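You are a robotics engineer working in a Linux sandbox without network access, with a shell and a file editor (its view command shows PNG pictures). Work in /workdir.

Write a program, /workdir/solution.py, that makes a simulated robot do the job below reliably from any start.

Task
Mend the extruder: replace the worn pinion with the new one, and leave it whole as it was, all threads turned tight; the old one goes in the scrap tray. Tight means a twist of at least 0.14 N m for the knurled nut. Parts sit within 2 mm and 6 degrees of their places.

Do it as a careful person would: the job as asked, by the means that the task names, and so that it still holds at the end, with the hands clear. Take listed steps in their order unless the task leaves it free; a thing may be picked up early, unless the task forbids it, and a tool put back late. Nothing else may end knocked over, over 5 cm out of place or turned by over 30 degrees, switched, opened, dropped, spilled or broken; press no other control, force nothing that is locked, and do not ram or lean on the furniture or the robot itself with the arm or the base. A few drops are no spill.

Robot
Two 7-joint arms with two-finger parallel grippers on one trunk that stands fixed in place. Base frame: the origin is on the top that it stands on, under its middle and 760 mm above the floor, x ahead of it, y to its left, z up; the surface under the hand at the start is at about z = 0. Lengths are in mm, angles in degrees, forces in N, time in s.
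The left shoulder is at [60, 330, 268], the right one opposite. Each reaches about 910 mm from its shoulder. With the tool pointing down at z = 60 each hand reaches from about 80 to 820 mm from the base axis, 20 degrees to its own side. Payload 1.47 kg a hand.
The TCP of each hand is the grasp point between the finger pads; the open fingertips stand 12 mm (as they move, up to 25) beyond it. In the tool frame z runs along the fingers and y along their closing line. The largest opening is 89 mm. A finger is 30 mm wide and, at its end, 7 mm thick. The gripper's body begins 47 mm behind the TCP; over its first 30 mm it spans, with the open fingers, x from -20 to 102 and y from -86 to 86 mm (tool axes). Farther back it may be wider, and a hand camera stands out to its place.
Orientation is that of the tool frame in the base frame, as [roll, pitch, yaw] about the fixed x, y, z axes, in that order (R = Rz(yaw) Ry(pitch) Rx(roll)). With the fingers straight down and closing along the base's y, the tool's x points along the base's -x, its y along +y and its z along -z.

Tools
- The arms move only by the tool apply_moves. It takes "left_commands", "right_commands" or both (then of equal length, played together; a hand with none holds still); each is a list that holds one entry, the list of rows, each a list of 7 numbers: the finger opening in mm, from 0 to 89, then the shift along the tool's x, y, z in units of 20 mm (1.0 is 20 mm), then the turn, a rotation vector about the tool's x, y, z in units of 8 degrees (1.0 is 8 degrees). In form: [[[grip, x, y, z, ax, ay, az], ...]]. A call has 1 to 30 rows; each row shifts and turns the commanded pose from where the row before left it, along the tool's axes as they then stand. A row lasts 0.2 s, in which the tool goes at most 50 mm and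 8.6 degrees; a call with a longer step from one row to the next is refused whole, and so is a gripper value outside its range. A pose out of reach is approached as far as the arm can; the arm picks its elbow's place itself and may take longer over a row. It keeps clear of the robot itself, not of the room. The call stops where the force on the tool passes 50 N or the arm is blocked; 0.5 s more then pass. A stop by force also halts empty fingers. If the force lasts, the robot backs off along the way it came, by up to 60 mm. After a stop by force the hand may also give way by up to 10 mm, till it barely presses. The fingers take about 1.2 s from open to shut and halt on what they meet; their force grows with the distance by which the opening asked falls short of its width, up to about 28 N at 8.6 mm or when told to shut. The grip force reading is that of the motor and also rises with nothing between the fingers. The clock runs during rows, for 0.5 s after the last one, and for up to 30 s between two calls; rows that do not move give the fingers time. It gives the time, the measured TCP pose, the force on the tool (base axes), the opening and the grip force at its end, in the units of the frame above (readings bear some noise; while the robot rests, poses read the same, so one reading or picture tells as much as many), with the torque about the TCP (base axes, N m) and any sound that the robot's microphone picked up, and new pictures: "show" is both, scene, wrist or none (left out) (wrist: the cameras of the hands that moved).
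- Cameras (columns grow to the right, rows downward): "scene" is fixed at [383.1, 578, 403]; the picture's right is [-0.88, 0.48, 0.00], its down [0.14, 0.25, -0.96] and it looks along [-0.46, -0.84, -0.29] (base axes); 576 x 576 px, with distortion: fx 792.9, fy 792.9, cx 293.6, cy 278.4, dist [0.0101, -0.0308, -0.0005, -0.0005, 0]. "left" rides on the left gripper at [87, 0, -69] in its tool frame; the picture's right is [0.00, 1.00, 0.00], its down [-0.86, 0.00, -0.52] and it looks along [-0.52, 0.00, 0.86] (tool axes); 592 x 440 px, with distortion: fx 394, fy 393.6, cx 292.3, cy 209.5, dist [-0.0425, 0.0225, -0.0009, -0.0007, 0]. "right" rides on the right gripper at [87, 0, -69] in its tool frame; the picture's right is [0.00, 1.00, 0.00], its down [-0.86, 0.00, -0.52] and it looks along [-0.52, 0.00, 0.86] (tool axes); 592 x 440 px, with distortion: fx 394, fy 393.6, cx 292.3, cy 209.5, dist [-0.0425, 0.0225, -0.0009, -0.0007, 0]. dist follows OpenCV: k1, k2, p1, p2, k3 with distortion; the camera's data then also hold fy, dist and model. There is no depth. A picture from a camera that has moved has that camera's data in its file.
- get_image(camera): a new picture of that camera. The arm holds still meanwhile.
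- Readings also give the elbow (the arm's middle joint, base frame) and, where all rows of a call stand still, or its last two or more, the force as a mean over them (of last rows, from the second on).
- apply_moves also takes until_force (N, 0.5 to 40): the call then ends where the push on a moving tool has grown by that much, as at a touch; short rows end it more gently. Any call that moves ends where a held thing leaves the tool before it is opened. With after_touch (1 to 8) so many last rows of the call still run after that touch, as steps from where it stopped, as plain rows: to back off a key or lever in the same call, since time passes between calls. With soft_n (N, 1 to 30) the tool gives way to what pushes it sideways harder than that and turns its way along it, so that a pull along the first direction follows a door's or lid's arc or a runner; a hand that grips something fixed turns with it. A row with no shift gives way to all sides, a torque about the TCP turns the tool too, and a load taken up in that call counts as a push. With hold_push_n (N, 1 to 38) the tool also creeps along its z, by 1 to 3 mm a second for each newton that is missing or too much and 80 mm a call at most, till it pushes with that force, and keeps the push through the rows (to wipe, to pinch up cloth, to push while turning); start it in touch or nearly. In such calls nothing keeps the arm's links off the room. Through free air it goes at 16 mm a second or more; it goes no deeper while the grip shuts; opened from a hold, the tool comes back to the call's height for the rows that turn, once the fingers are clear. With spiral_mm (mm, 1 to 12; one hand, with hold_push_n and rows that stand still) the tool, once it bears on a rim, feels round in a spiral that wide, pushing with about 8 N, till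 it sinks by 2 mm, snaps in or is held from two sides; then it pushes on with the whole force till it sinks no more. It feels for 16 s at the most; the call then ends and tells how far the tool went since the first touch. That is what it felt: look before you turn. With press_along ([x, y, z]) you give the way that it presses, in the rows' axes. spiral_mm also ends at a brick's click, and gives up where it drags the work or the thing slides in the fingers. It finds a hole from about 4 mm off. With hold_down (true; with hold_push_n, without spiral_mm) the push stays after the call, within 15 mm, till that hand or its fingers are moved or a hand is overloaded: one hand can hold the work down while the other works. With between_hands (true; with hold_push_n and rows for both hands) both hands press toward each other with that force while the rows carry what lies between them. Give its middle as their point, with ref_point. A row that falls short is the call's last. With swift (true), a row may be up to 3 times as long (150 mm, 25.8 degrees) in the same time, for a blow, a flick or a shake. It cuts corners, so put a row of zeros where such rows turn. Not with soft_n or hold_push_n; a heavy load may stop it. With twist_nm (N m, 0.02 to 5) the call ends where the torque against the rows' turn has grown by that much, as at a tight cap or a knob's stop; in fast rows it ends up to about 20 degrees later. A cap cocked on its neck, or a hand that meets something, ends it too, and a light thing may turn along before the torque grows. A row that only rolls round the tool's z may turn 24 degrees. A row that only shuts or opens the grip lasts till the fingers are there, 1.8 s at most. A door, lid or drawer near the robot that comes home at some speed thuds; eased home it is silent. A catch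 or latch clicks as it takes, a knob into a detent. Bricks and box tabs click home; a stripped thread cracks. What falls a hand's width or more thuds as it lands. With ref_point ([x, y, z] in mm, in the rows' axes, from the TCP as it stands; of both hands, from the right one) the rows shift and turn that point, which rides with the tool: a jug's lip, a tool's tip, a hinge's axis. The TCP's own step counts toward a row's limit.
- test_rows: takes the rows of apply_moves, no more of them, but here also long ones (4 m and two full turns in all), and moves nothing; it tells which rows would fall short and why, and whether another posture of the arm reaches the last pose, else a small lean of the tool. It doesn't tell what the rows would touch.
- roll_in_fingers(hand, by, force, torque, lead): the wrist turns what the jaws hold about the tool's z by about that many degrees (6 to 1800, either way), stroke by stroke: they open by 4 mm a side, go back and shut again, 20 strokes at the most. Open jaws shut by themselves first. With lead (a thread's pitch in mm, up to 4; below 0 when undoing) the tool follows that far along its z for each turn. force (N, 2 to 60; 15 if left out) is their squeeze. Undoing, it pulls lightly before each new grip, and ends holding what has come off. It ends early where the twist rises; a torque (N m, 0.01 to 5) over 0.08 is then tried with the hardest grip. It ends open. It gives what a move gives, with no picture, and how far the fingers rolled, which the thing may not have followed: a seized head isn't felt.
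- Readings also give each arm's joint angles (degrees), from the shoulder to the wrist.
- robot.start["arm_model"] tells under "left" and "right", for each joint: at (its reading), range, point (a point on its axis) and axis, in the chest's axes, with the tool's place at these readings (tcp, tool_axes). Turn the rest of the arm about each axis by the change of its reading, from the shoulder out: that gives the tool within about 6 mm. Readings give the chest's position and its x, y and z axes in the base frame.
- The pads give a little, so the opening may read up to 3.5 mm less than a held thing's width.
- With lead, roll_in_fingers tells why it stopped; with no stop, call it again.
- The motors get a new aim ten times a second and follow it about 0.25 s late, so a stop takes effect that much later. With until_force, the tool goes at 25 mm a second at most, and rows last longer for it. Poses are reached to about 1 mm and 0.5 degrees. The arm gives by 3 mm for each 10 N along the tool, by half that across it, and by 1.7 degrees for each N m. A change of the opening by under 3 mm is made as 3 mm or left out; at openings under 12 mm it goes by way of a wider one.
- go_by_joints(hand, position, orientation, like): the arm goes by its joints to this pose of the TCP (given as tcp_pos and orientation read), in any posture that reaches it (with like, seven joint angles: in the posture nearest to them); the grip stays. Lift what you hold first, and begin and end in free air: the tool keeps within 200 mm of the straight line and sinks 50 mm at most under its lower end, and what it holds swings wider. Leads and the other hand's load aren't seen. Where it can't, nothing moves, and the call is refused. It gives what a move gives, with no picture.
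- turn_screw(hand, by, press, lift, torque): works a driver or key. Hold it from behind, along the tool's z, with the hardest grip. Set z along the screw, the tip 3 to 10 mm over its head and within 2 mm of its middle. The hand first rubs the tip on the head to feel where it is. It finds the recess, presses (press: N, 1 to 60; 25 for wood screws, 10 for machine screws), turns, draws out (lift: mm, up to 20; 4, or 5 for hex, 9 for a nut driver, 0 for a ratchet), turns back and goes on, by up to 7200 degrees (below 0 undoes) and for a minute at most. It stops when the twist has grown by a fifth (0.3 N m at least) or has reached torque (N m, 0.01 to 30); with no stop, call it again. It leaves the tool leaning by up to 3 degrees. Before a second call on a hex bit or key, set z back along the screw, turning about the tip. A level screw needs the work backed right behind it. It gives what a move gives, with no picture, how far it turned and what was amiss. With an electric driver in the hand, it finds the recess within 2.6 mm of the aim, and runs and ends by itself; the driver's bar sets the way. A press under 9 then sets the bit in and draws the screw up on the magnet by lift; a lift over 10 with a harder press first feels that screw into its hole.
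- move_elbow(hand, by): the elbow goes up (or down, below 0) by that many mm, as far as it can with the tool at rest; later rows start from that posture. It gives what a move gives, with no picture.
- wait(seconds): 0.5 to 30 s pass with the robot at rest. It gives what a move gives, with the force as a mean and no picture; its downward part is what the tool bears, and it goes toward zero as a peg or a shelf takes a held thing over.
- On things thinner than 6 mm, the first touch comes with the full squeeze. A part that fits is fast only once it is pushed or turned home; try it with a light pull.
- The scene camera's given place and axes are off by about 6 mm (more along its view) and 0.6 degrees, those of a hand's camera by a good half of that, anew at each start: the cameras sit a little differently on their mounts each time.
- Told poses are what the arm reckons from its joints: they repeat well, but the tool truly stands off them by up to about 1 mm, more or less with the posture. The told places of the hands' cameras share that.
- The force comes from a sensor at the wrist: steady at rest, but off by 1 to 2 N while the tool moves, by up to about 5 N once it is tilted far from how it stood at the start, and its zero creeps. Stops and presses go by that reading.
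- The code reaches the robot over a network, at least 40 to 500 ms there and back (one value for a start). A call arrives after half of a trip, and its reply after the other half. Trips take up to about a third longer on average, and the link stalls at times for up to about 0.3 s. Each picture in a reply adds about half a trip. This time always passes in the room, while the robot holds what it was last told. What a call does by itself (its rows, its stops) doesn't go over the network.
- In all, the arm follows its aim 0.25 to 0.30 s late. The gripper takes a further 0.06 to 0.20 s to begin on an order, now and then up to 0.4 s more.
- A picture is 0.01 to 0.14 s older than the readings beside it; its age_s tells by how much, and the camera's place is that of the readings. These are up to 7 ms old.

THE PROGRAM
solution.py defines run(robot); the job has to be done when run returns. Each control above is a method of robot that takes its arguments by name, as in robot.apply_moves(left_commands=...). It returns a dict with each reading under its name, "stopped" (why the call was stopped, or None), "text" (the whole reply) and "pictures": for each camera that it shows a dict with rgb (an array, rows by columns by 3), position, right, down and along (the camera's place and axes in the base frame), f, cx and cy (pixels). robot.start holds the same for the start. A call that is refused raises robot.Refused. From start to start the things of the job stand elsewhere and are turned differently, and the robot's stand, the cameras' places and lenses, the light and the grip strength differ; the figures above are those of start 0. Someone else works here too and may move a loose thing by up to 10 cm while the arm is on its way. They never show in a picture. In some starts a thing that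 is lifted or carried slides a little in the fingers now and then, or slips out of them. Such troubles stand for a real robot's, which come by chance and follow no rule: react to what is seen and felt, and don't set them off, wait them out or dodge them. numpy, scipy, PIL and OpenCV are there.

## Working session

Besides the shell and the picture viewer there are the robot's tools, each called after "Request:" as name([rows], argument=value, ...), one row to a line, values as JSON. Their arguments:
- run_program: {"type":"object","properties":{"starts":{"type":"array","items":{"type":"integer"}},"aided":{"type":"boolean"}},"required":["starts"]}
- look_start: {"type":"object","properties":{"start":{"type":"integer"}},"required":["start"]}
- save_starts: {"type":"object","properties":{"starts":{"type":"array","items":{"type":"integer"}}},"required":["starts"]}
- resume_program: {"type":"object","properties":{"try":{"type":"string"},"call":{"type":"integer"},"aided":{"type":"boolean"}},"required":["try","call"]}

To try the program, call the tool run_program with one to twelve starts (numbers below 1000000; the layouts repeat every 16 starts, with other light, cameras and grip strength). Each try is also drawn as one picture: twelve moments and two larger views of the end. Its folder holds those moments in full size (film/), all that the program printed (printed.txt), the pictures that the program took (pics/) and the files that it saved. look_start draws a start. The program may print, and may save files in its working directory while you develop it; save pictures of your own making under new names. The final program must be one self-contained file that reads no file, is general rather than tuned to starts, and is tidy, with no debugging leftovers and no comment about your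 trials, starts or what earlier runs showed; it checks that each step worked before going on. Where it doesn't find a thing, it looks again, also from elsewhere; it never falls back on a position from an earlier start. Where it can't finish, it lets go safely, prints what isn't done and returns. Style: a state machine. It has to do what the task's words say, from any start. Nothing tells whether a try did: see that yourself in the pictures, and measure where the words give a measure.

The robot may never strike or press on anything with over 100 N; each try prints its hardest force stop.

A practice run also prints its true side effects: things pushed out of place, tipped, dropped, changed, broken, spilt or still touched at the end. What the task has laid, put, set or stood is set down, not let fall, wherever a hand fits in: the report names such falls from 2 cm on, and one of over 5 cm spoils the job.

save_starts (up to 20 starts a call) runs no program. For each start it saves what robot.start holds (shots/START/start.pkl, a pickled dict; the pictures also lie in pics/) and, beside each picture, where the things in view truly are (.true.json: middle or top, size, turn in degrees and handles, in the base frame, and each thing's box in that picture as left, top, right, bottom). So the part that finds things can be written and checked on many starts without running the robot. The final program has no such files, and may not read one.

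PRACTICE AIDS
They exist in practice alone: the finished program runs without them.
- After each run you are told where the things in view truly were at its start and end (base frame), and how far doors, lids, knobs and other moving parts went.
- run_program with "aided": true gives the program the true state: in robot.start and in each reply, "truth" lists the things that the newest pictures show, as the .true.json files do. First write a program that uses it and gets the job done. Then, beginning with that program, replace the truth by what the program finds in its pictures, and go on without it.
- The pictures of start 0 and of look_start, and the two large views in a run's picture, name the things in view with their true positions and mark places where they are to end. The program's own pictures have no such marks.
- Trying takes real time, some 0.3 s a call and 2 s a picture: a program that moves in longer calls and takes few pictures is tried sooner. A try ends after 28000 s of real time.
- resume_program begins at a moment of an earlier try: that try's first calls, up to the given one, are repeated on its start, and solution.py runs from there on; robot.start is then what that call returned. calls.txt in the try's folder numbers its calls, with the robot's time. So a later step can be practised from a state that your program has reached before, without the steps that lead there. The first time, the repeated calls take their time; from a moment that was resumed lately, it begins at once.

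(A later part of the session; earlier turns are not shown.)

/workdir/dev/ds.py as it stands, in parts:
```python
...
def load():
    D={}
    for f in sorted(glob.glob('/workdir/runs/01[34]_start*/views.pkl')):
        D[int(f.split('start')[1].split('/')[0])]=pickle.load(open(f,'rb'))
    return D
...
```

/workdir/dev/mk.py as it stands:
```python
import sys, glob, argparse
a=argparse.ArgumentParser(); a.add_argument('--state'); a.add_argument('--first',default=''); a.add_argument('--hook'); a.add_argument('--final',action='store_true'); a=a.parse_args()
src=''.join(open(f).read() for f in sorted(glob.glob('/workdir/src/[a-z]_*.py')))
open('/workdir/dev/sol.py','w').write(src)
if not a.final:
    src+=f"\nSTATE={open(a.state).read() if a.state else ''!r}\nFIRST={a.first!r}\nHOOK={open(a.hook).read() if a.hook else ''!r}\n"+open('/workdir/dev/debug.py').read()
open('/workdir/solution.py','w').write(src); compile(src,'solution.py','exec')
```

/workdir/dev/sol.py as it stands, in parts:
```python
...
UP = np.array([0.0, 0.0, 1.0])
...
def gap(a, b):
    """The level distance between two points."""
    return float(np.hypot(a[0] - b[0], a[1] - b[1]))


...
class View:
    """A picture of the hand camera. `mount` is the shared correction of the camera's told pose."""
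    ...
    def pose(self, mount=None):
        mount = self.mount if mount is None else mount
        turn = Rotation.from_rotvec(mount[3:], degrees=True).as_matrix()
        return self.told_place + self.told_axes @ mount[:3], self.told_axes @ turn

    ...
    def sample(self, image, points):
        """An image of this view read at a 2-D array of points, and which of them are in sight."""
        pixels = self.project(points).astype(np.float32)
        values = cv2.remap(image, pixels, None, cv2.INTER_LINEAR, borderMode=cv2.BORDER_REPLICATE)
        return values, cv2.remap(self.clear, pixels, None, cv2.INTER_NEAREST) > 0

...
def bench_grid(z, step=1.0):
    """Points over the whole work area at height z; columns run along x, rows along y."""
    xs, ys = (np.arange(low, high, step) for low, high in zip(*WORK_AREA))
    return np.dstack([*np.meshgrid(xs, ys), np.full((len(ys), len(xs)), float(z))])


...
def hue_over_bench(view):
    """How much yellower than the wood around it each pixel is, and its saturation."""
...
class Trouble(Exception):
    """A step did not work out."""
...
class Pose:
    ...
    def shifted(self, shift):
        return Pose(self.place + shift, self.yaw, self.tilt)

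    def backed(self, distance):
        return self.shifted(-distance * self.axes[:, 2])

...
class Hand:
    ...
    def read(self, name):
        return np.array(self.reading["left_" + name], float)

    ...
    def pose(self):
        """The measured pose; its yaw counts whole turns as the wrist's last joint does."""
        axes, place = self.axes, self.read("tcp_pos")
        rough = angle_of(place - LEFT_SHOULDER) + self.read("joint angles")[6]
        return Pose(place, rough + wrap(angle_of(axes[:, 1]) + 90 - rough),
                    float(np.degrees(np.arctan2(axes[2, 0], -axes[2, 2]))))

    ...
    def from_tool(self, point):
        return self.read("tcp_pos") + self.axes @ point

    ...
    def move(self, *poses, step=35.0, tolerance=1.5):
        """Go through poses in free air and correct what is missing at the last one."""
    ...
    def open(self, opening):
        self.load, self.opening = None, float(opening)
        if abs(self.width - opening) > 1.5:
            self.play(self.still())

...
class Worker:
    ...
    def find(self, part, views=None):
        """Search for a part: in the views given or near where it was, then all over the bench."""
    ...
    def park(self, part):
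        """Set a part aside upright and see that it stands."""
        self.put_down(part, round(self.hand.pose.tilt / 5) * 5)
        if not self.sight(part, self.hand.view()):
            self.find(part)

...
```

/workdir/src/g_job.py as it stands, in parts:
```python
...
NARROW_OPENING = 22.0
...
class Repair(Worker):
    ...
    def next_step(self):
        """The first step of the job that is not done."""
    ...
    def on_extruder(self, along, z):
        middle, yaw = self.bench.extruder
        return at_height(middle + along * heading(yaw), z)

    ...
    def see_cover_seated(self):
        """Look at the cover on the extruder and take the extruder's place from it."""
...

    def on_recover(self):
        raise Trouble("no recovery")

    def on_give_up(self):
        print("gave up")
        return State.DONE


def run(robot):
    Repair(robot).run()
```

```bash
cd /workdir; cat > dev/lg.sh <<'E'
#!/bin/bash
# usage: lg.sh run from_call [to_call] : compact log
f=$(ls -d runs/$1* | head -1)/log.txt
awk -v a=$2 -v b=${3:-99999} '{ if ($1 ~ /^[0-9]+$/) n=$1; else if ($1=="pic") n=$2; if (n>=a && n<=b) print }' $f | sed -E 's/ +/ /g; s/\[-?1(79|80)\.[0-9], /[/; s/, /,/g; s/ body[^ ]*//; s/ Tz / T/' | cut -c1-${W:-200}
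E
chmod +x dev/lg.sh; dev/lg.sh 018 46 52; echo ...; dev/lg.sh 018 72 104; echo ...;  dev/lg.sh 018 155 | head -50
```

```text
 46 60.3 8 [132.6,-52.9,103.3] [-0.1,70.3] F [-0.5,1.1,4.0] T-0.01 w 21.6 J7 154.4 
 47 64.1 11 [132.8,-52.8,102.6] [-0.2,-110.2] F [-0.2,-0.1,0.1] T0.0 w 31.6 J7 -17.3 
 48 65.2 2 [131.9,-53.4,103.3] [-0.2,-110.1] F [-0.3,0.2,-0.1] T0.0 w 31.6 J7 -17.1 
 49 66.5 1 [131.9,-53.4,103.3] [-0.2,-110.1] F [-0.6,0.8,1.2] T-0.01 w 21.6 J7 -17.1 
 50 68.8 8 [131.4,-52.9,103.6] [-0.5,70.3] F [0.5,2.5,1.0] T-0.02 w 21.6 J7 153.9 
 51 72.1 11 [131.5,-53.3,103.5] [-0.1,-110.4] F [-0.2,0.0,0.4] T-0.01 w 31.6 J7 -17.9 
 52 73.4 1 [131.4,-53.2,103.4] [-0.1,-110.3] F [-0.2,-0.3,0.2] T-0.01 w 21.6 J7 -17.9 
...
 72 117.8 1 [131.5,-52.6,105.6] [0.1,-110.2] F [-0.4,0.0,0.0] T0.01 w 21.6 J7 -20.2 
 73 120.1 8 [131.6,-53.1,106.0] [-0.1,69.6] F [0.5,0.1,0.2] T-0.01 w 21.6 J7 154.3 
 74 123.6 10 [131.3,-52.3,105.6] [0.2,-109.8] F [-0.4,-0.1,0.3] T0.01 w 32.3 J7 -19.5 
 75 124.7 2 [131.5,-53.8,106.7] [-0.2,-110.2] F [-0.5,-0.1,0.4] T0.02 w 32.3 J7 -20.3 
 76 126.2 1 [131.8,-54.0,106.8] [-0.3,-110.2] F [-0.3,0.4,0.6] T0.03 w 21.6 J7 -20.3 
 77 128.5 8 [131.9,-53.3,107.0] [-0.5,70.4] F [-0.7,2.7,1.3] T-0.01 w 21.6 J7 153.6 
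 78 131.6 11 [132.5,-53.4,107.0] [0.1,-110.5] F [-0.4,0.1,0.2] T0.01 w 31.6 J7 -21.5 
 79 133.2 1 [132.4,-53.4,107.1] [0.1,-110.4] F [-1.2,0.3,0.4] T0.03 w 21.6 J7 -21.4 
 80 135.5 8 [132.4,-53.5,107.3] [0.2,69.4] F [0.0,0.7,1.1] T0.02 w 21.6 J7 153.1 
 81 138.6 10 [132.3,-53.9,107.2] [0.2,-109.7] F [-0.4,0.2,0.2] T0.01 w 31.6 J7 -21.0 
 82 139.7 2 [131.9,-52.3,107.1] [0.0,-110.1] F [-0.1,0.0,0.2] T0.0 w 31.6 J7 -20.1 
 83 141.2 1 [131.9,-52.4,107.2] [-0.1,-110.1] F [0.3,-0.5,0.2] T-0.02 w 21.1 J7 -20.1 
 84 143.5 8 [131.9,-53.0,107.7] [0.1,70.0] F [0.1,-0.4,2.4] T-0.02 w 21.1 J7 153.9 
 85 145.1 4 [131.7,-52.5,107.9] [0.2,69.9] F [-0.6,0.4,-1.7] T0.03 w 21.1 J7 153.9 
 pulls_back 2 0.20 -> True
 86 146.2 2 [131.8,-52.7,107.9] [0.2,70.0] F [-0.5,0.4,-2.0] T0.02 w 21.1 J7 153.9 
 87 149.3 10 [132.4,-53.1,108.5] [-0.1,-110.1] F [-0.3,-0.1,0.2] T0.01 w 32.3 J7 -20.1 
 88 150.4 2 [131.7,-53.8,108.9] [-0.1,-109.9] F [-0.1,-0.1,0.2] T0.01 w 32.3 J7 -20.1 
 89 151.7 1 [131.7,-53.8,108.9] [-0.1,-109.9] F [-0.3,-0.3,0.3] T-0.01 w 21.1 J7 -20.1 
 90 154.0 8 [131.5,-52.8,108.5] [-0.2,70.3] F [-0.2,0.6,0.4] T0.0 w 21.1 J7 154.6 
 91 155.5 4 [131.6,-52.5,109.6] [-0.2,70.2] F [-0.2,0.9,0.2] T0.0 w 21.1 J7 154.6 
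 pulls_back 2 0.20 -> False
 92 157.3 5 [131.9,-53.0,113.0] [-0.1,70.2] F [-0.4,0.2,0.1] T0.0 w 21.1 J7 154.9 
 pulls_back 3 0.20 -> False
 93 158.4 2 [132.1,-52.8,123.2] [-0.1,70.2] F [-0.4,0.0,0.2] T0.01 w 21.1 J7 155.9 
 pic 94 pinion[171,100,9]-36/0 cover[132,-23,72]-90/0 knurle[132,7,83]-90/0 knurle[132,-54,102]86/0 wornp[132,-20,59]-90/0 scrap[24,-114,11]-94/0
 sight <nut [132.4 -52.7 96.2] 180.2 hold [ 0.1 0. 20. ]> -> True
 check_hold <nut [132.4 -52.7 96.2] 180.2 hold [ 0.2 0.2 20. ]> -> 0.24
 choose [144] 32.00 35 -> [P([ 169. -113.7 27. ] -30 0) [P([132.1 -52.8 150. ] 70 0) P([ 169. -113.7 150. ] -30 0) P([ 169. -113.7 62. ] -30 0)]]
 96 163.7 T1 20 [168.2,-114.4,36.2] [0.1,-30.1] F [-0.4,-0.2,0.4] T0.01 w 21.1 J7 26.0 
 97 166.1 12 [168.6,-114.0,27.9] [0.0,-30.2] F [-0.2,-0.3,0.5] T0.01 w 21.1 J7 25.0 {'until_force': 3.0} {'stopped in row 8 (left hand)': "the force on the tool changed by as much as was asked; the co
 98 167.4 1 [168.5,-114.0,27.9] [0.1,-30.2] F [-0.2,0.0,0.3] T0.01 w 31.6 J7 25.0 
 99 168.9 4 [168.0,-113.9,87.6] [0.0,-30.2] F [-0.2,0.2,0.2] T0.01 w 31.6 J7 33.9 
 lower <nut [ 168.6 -114.3 0. ] 79.8 hold [ 0.2 0.2 20. ]> P([ 169. -113.7 27. ] -30 0) [P([132.1 -52.8 150. ] 70 0) P([ 169. -113.7 150. ] -30 0) P([ 169. -113.7 62. ] -30 0)] 32.00 -> None
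 pic 100 pinion[171,100,9]-36/0 cover[132,-23,72]-90/0 knurle[132,7,83]-90/0 knurle[168,-114,7]-14/0 wornp[132,-20,59]-90/0 scrap[24,-114,11]-94/0
 sight <nut [ 167.5 -113.6 0. ] 79.8 hold [ 0.2 0.2 20. ]> -> True
 on_undo_nut -> State.UNDO_NUT
== on_undo_nut call 100 t 168.9
 102 173.2 T1 15 [131.7,7.0,142.7] [-0.5,-109.8] F [-0.2,0.1,0.1] T0.0 w 31.6 J7 -10.0 
 pic 103 pinion[171,100,9]-36/0 cover[132,-23,72]-90/0 knurle[132,7,83]-90/0 knurle[168,-114,7]-14/0 wornp[132,-20,59]-90/0 scrap[24,-114,11]-94/0
 sight <nut [131.7 6.6 76. ] 0.0 hold None> -> True
 104 174.9 3 [131.9,6.8,118.7] [0.2,-109.7] F [-0.1,0.3,0.1] T0.0 w 31.6 J7 -11.2 
...
 156 282.8 T1 12 [207.8,-20.9,36.1] [-0.1,30.2] F [-0.3,-0.2,0.1] T0.0 w 21.1 J7 92.4 
 157 285.1 12 [208.3,-20.7,27.0] [-0.1,30.2] F [-0.4,-0.4,0.6] T0.01 w 21.1 J7 89.0 {'until_force': 3.0} {'stopped in row 8 (left hand)': "the force on the tool changed by as much as was asked; the co
 158 286.4 1 [207.8,-21.5,27.0] [0.1,30.2] F [-0.4,-0.2,0.1] T0.01 w 31.6 J7 88.7 
 159 287.9 4 [207.9,-20.8,87.2] [0.0,30.1] F [-0.2,0.0,0.2] T0.01 w 31.6 J7 100.0 
 lower <nut [207.7 -21.2 0. ] 140.4 hold [-0.8 0.1 20.3]> P([207.7 -21.5 27.3] 30 0) [P([131.4 6.5 150. ] 70 0) P([207.7 -21.5 150. ] 30 0) P([207.7 -21.5 62.3] 30 0)] 32.00 -> None
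 pic 160 pinion[171,100,9]-36/0 cover[132,-23,72]-89/0 knurle[207,-22,7]46/0 knurle[168,-114,7]-14/0 wornp[132,-20,59]-89/0 scrap[24,-114,11]-94/0
 sight <nut [206.1 -21.8 0. ] 140.4 hold [-0.8 0.1 20.3]> -> True
 on_undo_nut -> State.LIFT_COVER
== on_lift_cover call 160 t 287.9
 161 289.6 1 [208.3,-20.9,87.2] [-0.1,30.1] F [-0.2,0.2,0.2] T0.0 w 41.6 J7 99.9 
 163 294.4 T1 20 [131.9,-22.8,139.4] [0.0,-89.9] F [0.0,-0.1,0.0] T0.0 w 41.6 J7 1.7 
 pic 164 pinion[171,100,9]-36/0 cover[132,-23,72]-89/0 knurle[207,-22,7]46/0 knurle[168,-114,7]-14/0 wornp[132,-20,59]-89/0 scrap[24,-114,11]-94/0
 sight <cover [131.9 -24. 68. ] 90.7 hold None> -> True
 see_cover_seated -> True
 166 296.4 T1 4 [132.1,-23.5,125.3] [-0.1,-89.4] F [-0.4,-0.2,-0.1] T0.01 w 41.6 J7 1.2 
 167 297.7 3 [131.8,-24.5,108.2] [-0.1,-89.4] F [-0.3,0.1,0.2] T0.0 w 41.6 J7 -0.3 
 168 299.6 6 [131.8,-24.0,94.4] [0.2,-89.4] F [-0.2,-0.1,0.2] T0.01 w 41.6 J7 -2.6 {'until_force': 4.0} 
 169 301.2 1 [131.6,-23.8,94.6] [0.2,-89.4] F [0.3,-0.2,0.3] T0.01 w 30.0 J7 -2.5 
 close_on <cover [131.9 -24. 68. ] 90.7 hold [ 0.3 -0. 22.6]> P([131.9 -24. 94.5] -89 0) 42.00 -> True
 pic 170 pinion[171,100,9]-36/0 cover[131,-23,72]-89/0 knurle[207,-22,7]46/0 knurle[168,-114,7]-14/0 wornp[132,-20,59]-89/0 scrap[24,-114,11]-94/0
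 sight <cover [131.4 -22.5 68. ] 90.6 hold [ 0.3 -0. 22.6]> -> True
 check_hold <cover [131.4 -22.5 68. ] 90.6 hold [-1.2 0.1 22.6]> -> 1.52
 171 303.2 5 [131.0,-23.8,97.2] [0.2,-89.4] F [-0.1,0.1,-0.1] T0.0 w 30.0 J7 -1.1 
 pulls_back 3 -1.10 -> False
 172 304.5 5 [132.4,-24.4,116.1] [0.1,-89.4] F [-0.3,-0.2,-0.1] T0.01 w 0.0 J7 -0.7 {'stopped in row 5 (left hand)': 'the held thing left the tool; the commanded pose is now the measured one'} stopped
!! on_lift_cover Slipped('the cover slipped out of the fingers')
== on_recover call 172 t 304.5
!! on_recover Trouble('no recovery')
== on_recover call 172 t 304.5
!! on_recover Trouble('no recovery')
== on_recover call 172 t 304.5
!! on_recover Trouble('no recovery')
== on_recover call 172 t 304.5
!! on_recover Trouble('no recovery')
== on_recover call 172 t 304.5
!! on_recover Trouble('no recovery')
== on_recover call 172 t 304.5
!! on_recover Trouble('no recovery')
== on_recover call 172 t 304.5
!! on_recover Trouble('no recovery')
== on_recover call 172 t 304.5
!! on_recover Trouble('no recovery')
== on_give_up call 172 t 304.5
 on_give_up -> State.DONE
mount [-2.1 -2.3 -1.2 0. -0.2 -0.3] end 304.5
```

View /workdir/runs/018_start97/film.png

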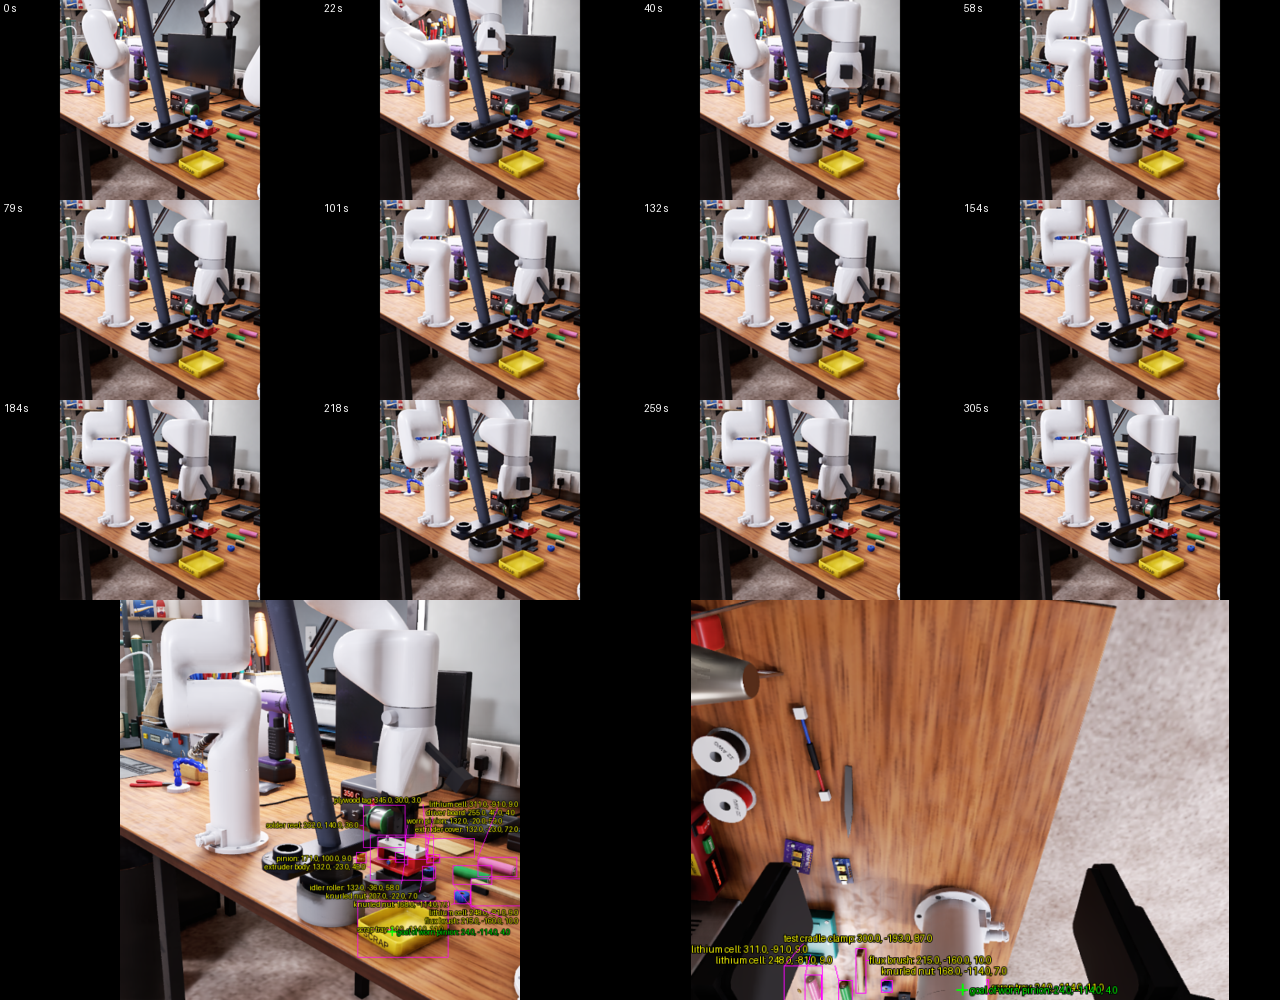

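```bash
cd /workdir; dev/lg.sh 018 40 45; dev/lg.sh 018 140 155 | cut -c1-130; tail -3 runs/018_start97/calls.txt; ls runs/018_start97/pics | tail -4
```

```text
 41 52.9 T1 9 [131.7,-52.7,142.8] [0.1,-110.1] F [-0.3,0.0,0.2] T0.0 w 32.1 J7 -10.1 
 pic 42 pinion[171,100,9]-36/0 cover[132,-23,72]-90/0 knurle[132,7,83]-90/0 knurle[132,-53,83]-90/0 wornp[132,-20,59]-90/0 scrap[24,-114,11]-94/0
 sight <nut [132. -53.1 76. ] 0.0 hold None> -> True
 43 54.6 3 [132.2,-53.1,119.0] [0.2,-110.0] F [-0.1,0.2,0.0] T0.0 w 32.1 J7 -12.1 
 44 56.7 7 [132.6,-53.1,102.3] [0.0,-110.0] F [0.0,0.1,0.3] T0.01 w 32.1 J7 -13.6 {'until_force': 4.0} 
 45 58.0 1 [132.3,-53.1,103.0] [0.0,-110.0] F [-1.6,0.1,2.3] T0.01 w 21.6 J7 -13.5 
 close_on <nut [132. -53.1 76. ] 0.0 hold [ 0.1 0. 20. ]> P([132. -53.1 103. ] -110 0) 32.00 -> True
 140 256.1 8 [131.5,7.5,106.9] [0.0,70.1] F [-0.5,0.4,0.7] T0.0 w 21.1 J7 152.8 
 141 259.4 11 [131.0,7.3,106.1] [0.2,-109.9] F [-0.1,-0.1,0.2] T0.0 w 32.3 J7 -13.5 
 142 260.5 2 [132.1,6.9,108.3] [-0.3,-110.3] F [-0.2,0.0,0.1] T0.01 w 32.3 J7 -14.2 
 143 261.8 1 [132.1,6.8,108.4] [-0.3,-110.3] F [-0.1,0.3,0.4] T0.0 w 21.1 J7 -14.2 
 144 264.2 8 [132.5,7.3,108.8] [-0.3,70.3] F [0.7,5.2,5.0] T0.0 w 21.1 J7 153.5 
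 145 265.7 4 [132.0,7.2,108.6] [-0.3,69.8] F [-0.9,1.4,-2.0] T0.0 w 21.1 J7 153.2 
 pulls_back 2 0.10 -> True
 146 266.8 2 [132.2,6.9,108.8] [-0.3,70.3] F [-1.8,1.4,-2.4] T-0.01 w 21.1 J7 153.7 
 147 269.9 11 [132.7,6.5,110.0] [-0.2,-110.0] F [-0.3,-0.4,0.3] T0.01 w 31.6 J7 -13.6 
 148 271.1 2 [131.1,6.4,107.8] [0.3,-109.9] F [-0.4,-0.1,0.2] T0.0 w 31.6 J7 -13.2 
 149 272.4 1 [131.1,6.4,107.9] [0.2,-109.9] F [0.0,-0.1,0.1] T0.01 w 21.1 J7 -13.2 
 150 274.7 8 [131.5,7.1,107.9] [-0.4,70.1] F [0.4,1.3,0.4] T0.01 w 21.1 J7 153.7 
 151 276.2 4 [131.4,7.2,109.8] [0.0,70.0] F [-0.3,-0.1,0.3] T0.01 w 21.1 J7 153.1 
 pulls_back 2 0.20 -> False
 152 277.9 5 [131.6,7.2,113.0] [0.0,70.0] F [-0.4,0.0,-0.1] T0.0 w 21.1 J7 153.2 
 pulls_back 3 0.20 -> False
 153 279.0 2 [131.4,6.5,123.2] [0.0,70.0] F [-0.1,0.0,0.1] T0.01 w 21.1 J7 153.3 
 pic 154 pinion[171,100,9]-36/0 cover[132,-23,72]-89/0 knurle[131,6,103]86/0 knurle[168,-114,7]-14/0 wornp[132,-20,59]-89/0 scrap[
 sight <nut [131.2 5.7 95.9] 180.2 hold [ 0.2 0. 20.3]> -> True
 check_hold <nut [131.2 5.7 95.9] 180.2 hold [-0.8 0.1 20.3]> -> 0.96
 choose [144] 32.00 35 -> [P([207.7 -21.5 27.3] 30 0) [P([131.4 6.5 150. ] 70 0) P([207.7 -21.5 150. ] 30 0) P([207.7 -21.5 62.3] 
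170 301.4 s get_image
171 303.2 s apply_moves
172 304.5 s apply_moves
197_left.json
197_left.png
203_left.json
203_left.png
```

```bash
cd /workdir; python3 - <<'E'
p='src/g_job.py'; s=open(p).read()
s=s.replace('''    def on_recover(self):
        raise Trouble("no recovery")
''','''    def on_recover(self):
        hand, part = self.hand, self.hand.load
        if part is None or part.fitted or hand.width < part.width - 5:
            hand.open(max(hand.opening, NARROW_OPENING if part is None else part.opening))
            if part is not None and not part.fitted:
                last = part.place = hand.from_tool(part.hold)
            hand.move(hand.pose.backed(30), step=15, tolerance=5)
            if part is not None and not part.fitted:
                if part is self.cover and gap(last, self.on_extruder(0, 0)) < 10 and self.see_cover_seated():
                    part.fitted = True
                else:
                    self.find(part)
        else:
            hand.move(hand.pose.shifted(30 * UP), step=15, tolerance=5)
            self.park(part)
        return self.next_step()
''')
open(p,'w').write(s)
E
python3 dev/mk.py --state runs/018_start97/state_160.b64
```

```text
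(no output)
```

Request:
resume_program(try="runs/018_start97", call=160, aided=true)

```text
start 97: the program ran to its end; ended at 753 s after 273 calls; force stops 1, the hardest at 258 N; side effects: cradle clamp was changed; picture: runs/019_start97/film.png
truly, at the start (base frame, mm): idler roller middle [132.0, -36.0, 58.0], turned -90.0 degrees; pinion middle [171.0, 100.0, 9.0], turned -36.0 degrees; extruder cover middle [132.0, -23.0, 72.0], turned -90.0 degrees; knurled nut middle [132.0, 7.0, 83.0], turned -90.0 degrees; knurled nut middle [132.0, -53.0, 83.0], turned -90.0 degrees; worn pinion middle [132.0, -20.0, 59.0], turned -90.0 degrees; scrap top [24.0, -114.0, 4.0], turned -94.0 degrees; test cradle clamp middle [300.0, -193.0, 87.0], turned to 105.0 degrees (shut 0.0, open 105.0); small monitor power switch middle [565.0, 145.0, 109.0], turned to -12.0 degrees (shut -12.0, open 12.0); soldering station power switch middle [310.0, 196.0, 59.0], turned to -12.0 degrees (shut -12.0, open 12.0); soldering station middle [374.0, 240.0, 45.0], turned -90.0 degrees; bench power supply volts dial middle [394.0, -238.0, 62.0], turned to 0.0 degrees (shut 0.0, open 270.0); solder reel middle [262.0, 140.0, 36.0], turned -90.0 degrees; bench power supply power switch middle [398.0, -300.0, 64.0], turned to -12.0 degrees (shut -12.0, open 12.0); soldering station heat dial middle [306.0, 234.0, 28.0], turned to 0.0 degrees (shut 0.0, open 180.0); plywood tag middle [345.0, 30.0, 3.0], turned -96.0 degrees
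truly, at the end (base frame, mm): idler roller middle [132.0, -36.0, 58.0], turned -91.0 degrees; pinion middle [132.0, -20.0, 59.0], turned -65.0 degrees; extruder cover middle [132.0, -23.0, 72.0], turned -91.0 degrees; knurled nut middle [132.0, 7.0, 83.0], turned 132.0 degrees; knurled nut middle [131.0, -53.0, 83.0], turned 76.0 degrees; worn pinion middle [24.0, -115.0, 13.0], turned -90.0 degrees; scrap top [24.0, -115.0, 4.0], turned -94.0 degrees; extruder body middle [132.0, -23.0, 45.0], turned -91.0 degrees; lithium cell middle [248.0, -81.0, 9.0], turned -85.0 degrees; driver board middle [255.0, 40.0, 4.0], turned -82.0 degrees; lithium cell middle [311.0, -91.0, 9.0], turned -85.0 degrees; solder reel middle [262.0, 140.0, 36.0], turned -90.0 degrees; flux brush middle [215.0, -160.0, 10.0], turned -90.0 degrees; plywood tag middle [345.0, 30.0, 3.0], turned -96.0 degrees; soldering station power switch middle [310.0, 196.0, 59.0], turned to -12.0 degrees (shut -12.0, open 12.0); heat gun middle [325.0, -735.0, 97.0], turned -90.0 degrees
truly, parts that move: test cradle clamp turns from 0 (shut) to 105 (open) degrees: 105 at the start, -0 to 105 on the way, -0 at the end; small monitor power switch turns from -12 (shut) to 12 (open) degrees: -12 at the start, -12 to -12 on the way, -12 at the end; soldering station power switch turns from -12 (shut) to 12 (open) degrees: -12 at the start, -12 to -12 on the way, -12 at the end; bench power supply volts dial turns from 0 (shut) to 270 (open) degrees: 0 at the start, 0 to 0 on the way, 0 at the end; bench power supply power switch turns from -12 (shut) to 12 (open) degrees: -12 at the start, -12 to -12 on the way, -12 at the end; soldering station heat dial turns from 0 (shut) to 180 (open) degrees: 0 at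 the start, 0 to 0 on the way, 0 at the end
LIFT_COVER: the cover slipped out of the fingers
LIFT_COVER: the hand was stopped on its way: stopped in row 17 (left hand): the force on the tool passed its limit at 258 N (the readings are from after the stop); the commanded pose is now the measured one
A nut is tight at 0.19 N m after 12 strokes.
A nut is tight at 0.27 N m after 12 strokes.
The extruder is mended.
```

```bash
cd /workdir; W=260 dev/lg.sh 019 10 60 | grep -v '^ sight\|^ pic'
```

```text
 check_hold <cover [132.2 -23.1 68. ] 90.7 hold [-0.8 -0.1 22.7]> -> 0.75
 11 302.9 5 [131.8,-23.9,97.5] [0.2,-89.3] F [-0.2,0.1,-0.2] T0.0 w 30.0 J7 -1.1 
 pulls_back 3 -1.30 -> False
 12 304.3 5 [131.5,-23.9,115.7] [0.1,-89.3] F [-0.5,-0.2,0.3] T0.01 w 0.0 J7 0.7 {'stopped in row 5 (left hand)': 'the held thing left the tool; the commanded pose is now the measured one'} stopped in row 5 (left hand): the held thing left the tool; the comman
!! on_lift_cover Slipped('the cover slipped out of the fingers')
== on_recover call 12 t 304.3
 13 306.1 1 [131.6,-24.1,115.7] [0.1,-89.2] F [-0.3,-0.2,0.1] T0.01 w 41.2 J7 0.6 
 14 307.4 3 [131.6,-23.8,145.6] [0.1,-89.3] F [-0.5,-0.2,0.0] T0.0 w 41.2 J7 2.3 
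 see_cover_seated -> True
 on_recover -> State.LIFT_COVER
== on_lift_cover call 15 t 307.4
 17 309.4 T1 4 [132.4,-23.1,140.3] [0.1,-89.2] F [-0.5,-0.2,-0.1] T0.0 w 41.2 J7 1.9 
 see_cover_seated -> True
 20 311.3 T1 4 [131.8,-22.8,125.2] [0.1,-89.7] F [-0.4,-0.1,0.3] T0.01 w 41.2 J7 0.6 
 21 312.6 3 [131.9,-23.9,108.7] [-0.2,-89.5] F [-0.3,0.0,0.5] T0.0 w 41.2 J7 -0.7 
 22 313.8 2 [131.2,-22.6,108.2] [-0.2,-89.6] F [-0.3,0.0,0.2] T0.0 w 41.2 J7 -0.4 
 23 314.9 2 [132.0,-23.3,108.3] [-0.1,-89.5] F [-0.4,0.0,0.2] T0.0 w 41.2 J7 -0.6 
 24 316.8 6 [132.2,-23.3,94.7] [0.2,-89.3] F [-0.1,0.0,0.1] T0.01 w 41.2 J7 -2.1 {'until_force': 4.0} 
 25 318.1 1 [132.1,-23.0,94.5] [0.2,-89.2] F [-0.4,0.1,0.3] T0.0 w 30.0 J7 -2.1 
 close_on <cover [131.9 -23.1 68. ] 90.6 hold [ 0.2 0. 22.5]> P([131.9 -23.1 94.5] -89 0) 42.00 -> True
 check_hold <cover [132.3 -21.5 68. ] 90.8 hold [-1.4 -0.2 22.5]> -> 1.55
 27 320.2 5 [132.0,-23.0,97.3] [0.2,-89.3] F [-0.3,-0.2,-0.1] T0.0 w 30.0 J7 -1.8 
 pulls_back 3 -0.70 -> False
 28 321.9 5 [132.4,-23.3,116.0] [0.2,-89.2] F [-0.2,-0.3,-0.3] T0.0 w 30.0 J7 0.7 
 choose [144] 42.00 35 -> [P([ 270.4 -158.2 26.5] 0 0) [P([132.4 -23.3 150. ] -89 -0) P([ 270.4 -158.2 150. ] 0 0) P([ 270.4 -158.2 61.5] 0 0)]]
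 30 326.2 T1 19 [268.4,-161.3,110.8] [-0.4,-0.4] F [-0.8,4.2,-7.8] T0.05 w 30.0 J7 49.4 {'stops so far': '1,the hardest at 258 N','stopped in row 17 (left hand)': 'the force on the tool passed its limit at 258 N (the readings are from after the stop); the comm
!! lower Trouble('the hand was stopped on its way: stopped in row 17 (left hand): the force on the tool passed its limit at 258 N (the readings are from after the stop); the commanded pose is now the measured one')
!! on_lift_cover Trouble('the hand was stopped on its way: stopped in row 17 (left hand): the force on the tool passed its limit at 258 N (the readings are from after the stop); the commanded pose is now the measured one')
== on_recover call 30 t 326.2
 31 327.7 4 [267.9,-170.7,174.7] [177.2,-0.8,-0.9] F [-0.3,-0.1,-0.3] T0.0 w 30.0 J7 52.9 {'heard': 'thud','stops so far': '1,the hardest at 258 N'} 
 32 329.2 4 [268.5,-161.4,140.6] [-0.6,-0.5] F [-0.9,-0.1,-0.4] T0.01 w 30.0 J7 52.3 {'stops so far': '1,the hardest at 258 N'} 
 choose [144] 42.00 35 -> [P([ 270.4 -158.2 26.5] 0 0) [P([ 268.5 -161.4 140.6] -1 1) P([ 270.4 -158.2 61.5] 0 0) P([ 270.4 -158.2 61.5] 0 0)]]
 34 331.6 T1 7 [272.0,-159.5,37.7] [0.1,0.1] F [1.2,0.0,4.7] T-0.01 w 30.0 J7 45.1 {'stops so far': '1,the hardest at 258 N'} 
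 35 332.6 2 [271.5,-159.2,37.8] [0.0,0.2] F [3.0,-1.4,6.8] T0.0 w 30.0 J7 45.2 {'stops so far': '1,the hardest at 258 N'} 
 36 333.8 2 [271.2,-159.6,38.0] [0.1,-0.1] F [3.7,-1.8,10.8] T0.01 w 30.0 J7 45.0 {'stops so far': '1,the hardest at 258 N'} 
 37 335.5 14 [270.7,-158.1,31.2] [0.1,-0.1] F [-0.6,0.5,1.3] T-0.01 w 30.0 J7 44.6 {'until_force': 3.0} {'stops so far': '1,the hardest at 258 N','stopped in row 5 (left hand)': "the force on the tool changed by as much as was asked; the commanded pose now lie
 38 336.6 1 [270.7,-158.0,31.1] [0.1,-0.1] F [-0.4,0.0,0.3] T0.0 w 41.6 J7 44.6 {'stops so far': '1,the hardest at 258 N'} 
 39 338.4 5 [270.6,-158.4,91.7] [0.1,-0.1] F [-0.3,-0.4,-0.1] T0.0 w 41.6 J7 49.0 {'stops so far': '1,the hardest at 258 N'} 
 lower <cover [ 269.3 -158. 0. ] 179.7 hold [-1.4 -0.2 22.5]> P([ 270.4 -158.2 26.5] 0 0) [P([ 268.5 -161.4 140.6] -1 1) P([ 270.4 -158.2 61.5] 0 0) P([ 270.4 -158.2 61.5] 0 0)] 42.00 -> None
 on_recover -> State.SCRAP_WORN
== on_scrap_worn call 40 t 338.4
 41 339.9 1 [270.6,-158.5,91.5] [0.1,-0.1] F [-0.2,-0.2,0.0] T0.0 w 21.6 J7 49.0 {'stops so far': '1,the hardest at 258 N'} 
 43 344.0 T1 16 [132.5,-18.2,125.2] [0.4,-89.0] F [-0.5,-0.2,0.3] T0.0 w 21.6 J7 1.3 {'stops so far': '1,the hardest at 258 N'} 
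 44 345.3 3 [132.2,-19.2,97.0] [-0.1,-89.5] F [-0.1,-0.1,0.2] T0.01 w 21.6 J7 -1.4 {'stops so far': '1,the hardest at 258 N'} 
 45 346.5 2 [131.4,-18.4,97.3] [-0.1,-89.5] F [-0.4,-0.1,0.2] T0.01 w 21.6 J7 -1.2 {'stops so far': '1,the hardest at 258 N'} 
 46 347.6 2 [133.0,-18.4,97.3] [0.2,-89.0] F [-0.4,-0.1,-0.2] T0.0 w 21.6 J7 -1.7 {'stops so far': '1,the hardest at 258 N'} 
 47 349.5 6 [132.5,-18.3,82.5] [-0.1,-89.0] F [-0.3,0.1,0.1] T0.01 w 21.6 J7 -2.7 {'until_force': 4.0} {'stops so far': '1,the hardest at 258 N'} 
 48 351.0 1 [132.2,-18.3,82.6] [-0.1,-89.0] F [-0.5,-0.1,0.5] T0.01 w 16.0 J7 -2.7 {'stops so far': '1,the hardest at 258 N'} 
 close_on <worn pinion [132.2 -18.5 50. ] 0.0 hold [ 0.2 0. 24.1]> P([132.2 -18.5 83. ] -89 0) 22.00 -> True
 check_hold <worn pinion [132.2 -18.5 50. ] 0.0 hold [ 0.2 0. 24.1]> -> None
 49 352.7 5 [132.3,-18.4,85.1] [-0.1,-89.0] F [-0.2,-0.1,-0.1] T0.0 w 16.0 J7 -2.3 {'stops so far': '1,the hardest at 258 N'} 
 pulls_back 3 -0.70 -> False
 50 354.8 7 [131.9,-18.6,111.0] [-0.2,-89.3] F [-0.5,-0.3,-0.1] T0.0 w 16.0 J7 0.6 {'stops so far': '1,the hardest at 258 N'} 
 choose [144] 22.00 55 -> [P([ 24.7 -113.6 36.6] -90 0) [P([131.9 -18.6 150. ] -89 0) P([ 24.7 -113.6 150. ] -90 0) P([ 24.7 -113.6 91.6] -90 0)]]
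 52 357.7 T1 10 [25.2,-112.8,90.7] [0.2,-90.2] F [-0.3,-0.1,0.2] T0.0 w 16.0 J7 -2.3 {'stops so far': '1,the hardest at 258 N'} 
 54 359.9 3 [24.5,-114.1,46.2] [0.0,-90.0] F [0.0,0.0,-0.2] T0.01 w 16.0 J7 -2.7 {'stops so far': '1,the hardest at 258 N'} 
 55 362.4 12 [24.2,-114.0,36.5] [0.0,-90.1] F [-0.1,-0.2,0.9] T0.0 w 16.0 J7 -1.7 {'until_force': 3.0} {'stops so far': '1,the hardest at 258 N','stopped in row 9 (left hand)': "the force on the tool changed by as much as was asked; the commanded pose now lies
 56 363.7 1 [24.2,-114.0,36.4] [0.0,-90.1] F [-0.4,-0.3,0.5] T0.0 w 26.0 J7 -1.7 {'stops so far': '1,the hardest at 258 N'} 
 57 365.2 4 [24.2,-114.4,96.4] [0.0,-90.1] F [-0.2,-0.2,0.0] T0.0 w 26.0 J7 2.1 {'stops so far': '1,the hardest at 258 N'} 
 lower <worn pinion [ 24.2 -114.2 0. ] -1.1 hold [ 0.2 0. 24.1]> P([ 24.7 -113.6 36.6] -90 0) [] 26.00 -> None
 on_scrap_worn -> State.FIT_PINION
== on_fit_pinion call 58 t 365.2
 59 367.1 1 [24.2,-114.3,96.1] [0.0,-90.1] F [-0.1,-0.1,0.1] T0.01 w 28.8 J7 2.1 {'stops so far': '1,the hardest at 258 N'} 
 choose [96] 28.00 60 -> [P([171.2 100.5 33. ] -60 0) [P([ 24.2 -114.3 125. ] -90 0) P([171.2 100.5 125. ] -60 0) P([171.2 100.5 93. ] -60 0)]]
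```

View /workdir/runs/019_start97/film.png

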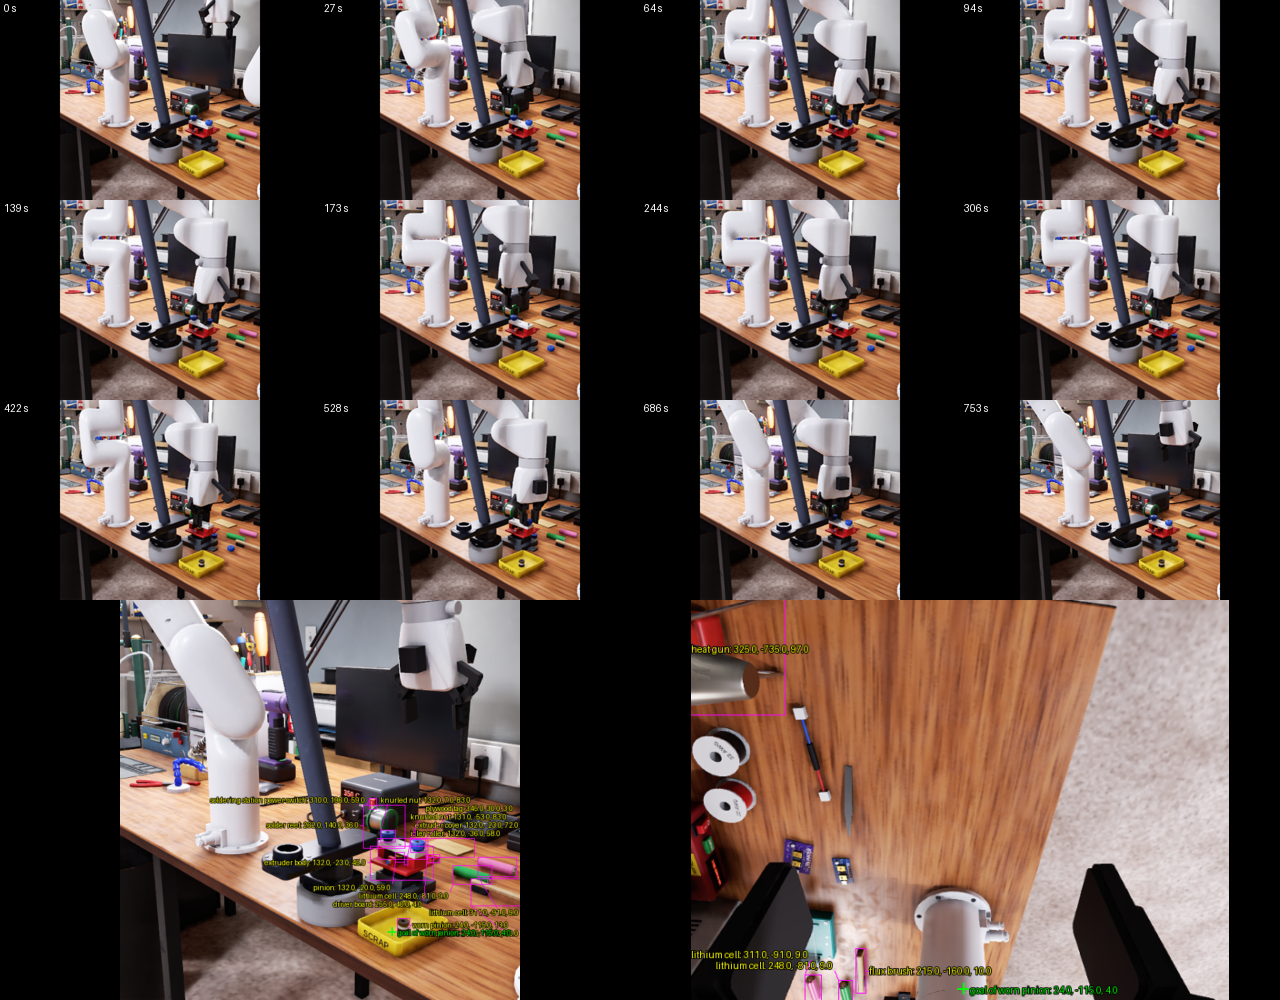

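```bash
cd /workdir; cat dev/ds.py; cat dev/mont.py; ls runs/018_start97/pics | head -30; cat runs/018_start97/pics/$(ls runs/018_start97/pics | grep json | sed -n 5p) | head -c 900
```

```text
import pickle, glob, numpy as np, cv2
from PIL import Image
np.set_printoptions(precision=2, suppress=True, linewidth=160)
def load():
    D={}
    for f in sorted(glob.glob('/workdir/runs/01[34]_start*/views.pkl')):
        D[int(f.split('start')[1].split('/')[0])]=pickle.load(open(f,'rb'))
    return D
def proj(pic,P):
    R=np.array([pic['right'],pic['down'],pic['along']]).T
    K=np.array([[pic['f'],0,pic['cx']],[0,pic['fy'],pic['cy']],[0,0,1]])
    Q=(np.atleast_2d(P).astype(float)-np.array(pic['position']))@R
    return cv2.projectPoints(Q,np.zeros(3),np.zeros(3),K,np.array(pic['dist'],float))[0][:,0]
def tr(V,name):
    for v in V[::-1]:
        for t in v['truth']:
            if t['name']==name: return t
import sys
from PIL import Image, ImageDraw
def mont(files, out, cols=2, crop=None, scale=1):
    ims=[]
    for f in files:
        im=Image.open(f).convert('RGB')
        if crop: im=im.crop(crop)
        if scale!=1: im=im.resize((int(im.width*scale),int(im.height*scale)),Image.LANCZOS)
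        ImageDraw.Draw(im).text((3,3),'/'.join(f.split('/')[-3::2]),fill=(255,255,0))
        ims.append(im)
    w=max(i.width for i in ims); h=max(i.height for i in ims)
    m=Image.new('RGB',(w*cols,h*((len(ims)+cols-1)//cols)))
    for k,i in enumerate(ims): m.paste(i,((k%cols)*w,(k//cols)*h))
    m.save(out)
if __name__=='__main__':
    import argparse
    a=argparse.ArgumentParser(); a.add_argument('files',nargs='+'); a.add_argument('-o',default='/tmp/m.png'); a.add_argument('-c',type=int,default=2); a.add_argument('--crop'); a.add_argument('-s',type=float,default=1)
    a=a.parse_args(); mont(a.files,a.o,a.c,tuple(map(int,a.crop.split(','))) if a.crop else None,a.s)
000_left.json
000_left.png
000_right.json
000_right.png
000_scene.json
000_scene.png
006_left.json
006_left.png
009_left.json
009_left.png
013_left.json
013_left.png
016_left.json
016_left.png
020_left.json
020_left.png
023_left.json
023_left.png
027_left.json
027_left.png
030_left.json
030_left.png
034_left.json
034_left.png
037_left.json
037_left.png
041_left.json
041_left.png
045_left.json
045_left.png
{"position": [289.2, -10.2, 350.8], "right": [-0.0024, -1.0, 0.0038], "down": [-0.933, 0.0036, 0.3599], "along": [-0.3599, -0.0027, -0.933], "f": 394.0, "cx": 292.3, "cy": 209.5, "fy": 393.6, "dist": [-0.0425, 0.0225, -0.0009, -0.0007, 0], "model": "radial", "age_s": 0.013}
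```

```bash
cd /workdir; cat > dev/rv.py <<'E'
"""views of a run"""
import sys, glob, json, pickle, zlib, base64, numpy as np
from PIL import Image
sys.path.insert(0,'/workdir/dev')
import sol
np.set_printoptions(precision=1, suppress=True, linewidth=160)
def rundir(r): return sorted(glob.glob(f'/workdir/runs/{r}*'))[0]
def state(r,k=-1):
    fs=sorted(glob.glob(rundir(r)+'/state_*.b64'),key=lambda f:int(f.split('_')[-1][:-4]))
    return pickle.loads(zlib.decompress(base64.b64decode(open(fs[k]).read())))
def files(r): return sorted(glob.glob(rundir(r)+'/pics/*_left.png'))[1:]
def view(f,opening,mount):
    p=json.load(open(f[:-4]+'.json')); p['rgb']=np.array(Image.open(f).convert('RGB')); return sol.View(p,opening,mount)
def views(r,a,b,opening=89):
    m=state(r)['mount']; return [view(f,opening,m) for f in files(r)[a:b]]
E
python3 dev/mont.py $(ls runs/018_start97/pics/*_left.png | sed -n '2,7p') -c 3 -s 0.85
```

```text
(no output)
```

View /tmp/m.png

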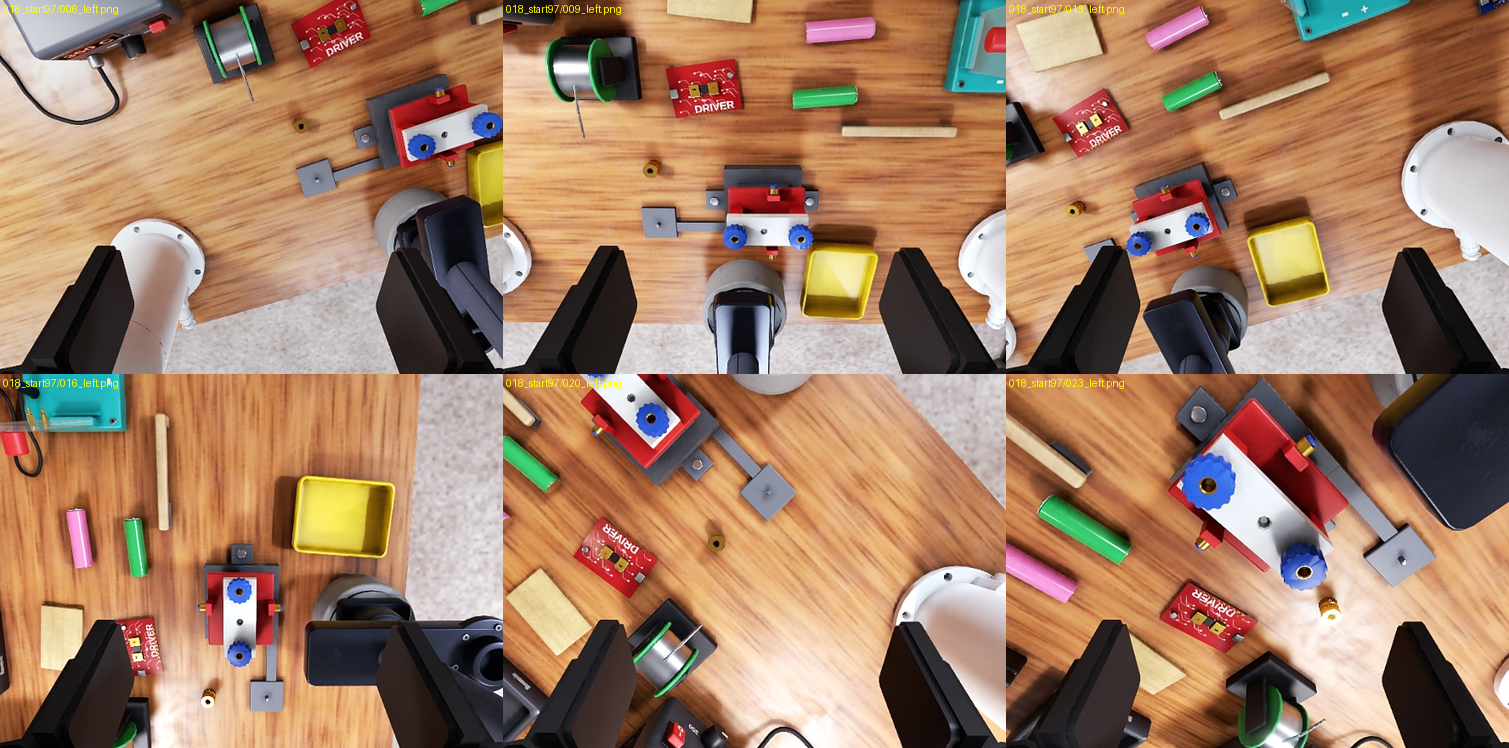

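```bash
cd /workdir; cat > dev/t_map.py <<'E'
import sys; sys.path.insert(0,'/workdir/dev')
from rv import *; from sol import *
import time
V=views('018',0,10)
def bare_images(views):
    out=[]
    for view in views:
        excess, saturation = hue_over_bench(view)
        bare=((excess > -9) & (excess < 5.5) & (saturation > 0.3))
        glare=((saturation < 0.35) & (view.rgb[..., 0] > 200))
        w=1-0.8*glare
        out.append(np.dstack([bare*w,w]).astype(np.float32))
    return out
t=time.time(); ims=bare_images(V); H=None
for z in range(3,160,10):
    g=bench_grid(z,2.0); tot=np.zeros(g.shape[:2]+(2,))
    for v,im in zip(V,ims):
        val,seen=v.sample(im,g); tot+=val*seen[...,None]
    share=tot[...,0]/np.maximum(tot[...,1],0.5)
    if H is None: solid=ndimage.binary_opening(share<0.5,np.ones((3,3))); solid=ndimage.binary_closing(np.pad(solid,3,mode='edge'),np.ones((5,5)))[3:-3,3:-3]; H=solid*10.0; base=solid
    else: solid=solid&(share<0.3); H[solid]=z+7
print(time.time()-t)
import matplotlib; matplotlib.use('Agg'); import matplotlib.pyplot as plt
f,a=plt.subplots(1,2,figsize=(12,7.5)); e=[-45,400,-290,290]
plt.colorbar(a[0].imshow(H,origin='lower',extent=e,cmap='nipy_spectral'))
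plt.colorbar(a[1].imshow(ndimage.distance_transform_edt(base)*2,origin='lower',extent=e,cmap='nipy_spectral',vmax=50))
plt.tight_layout(); plt.savefig('/tmp/m.png',dpi=85)
E
python3 dev/t_map.py
```

```text
1.1323249340057373Traceback (most recent call last):
  File "/workdir/dev/t_map.py", line 23, in <module>
    import matplotlib; matplotlib.use('Agg'); import matplotlib.pyplot as plt
    ^^^^^^^^^^^^^^^^^
ModuleNotFoundError: No module named 'matplotlib'
```

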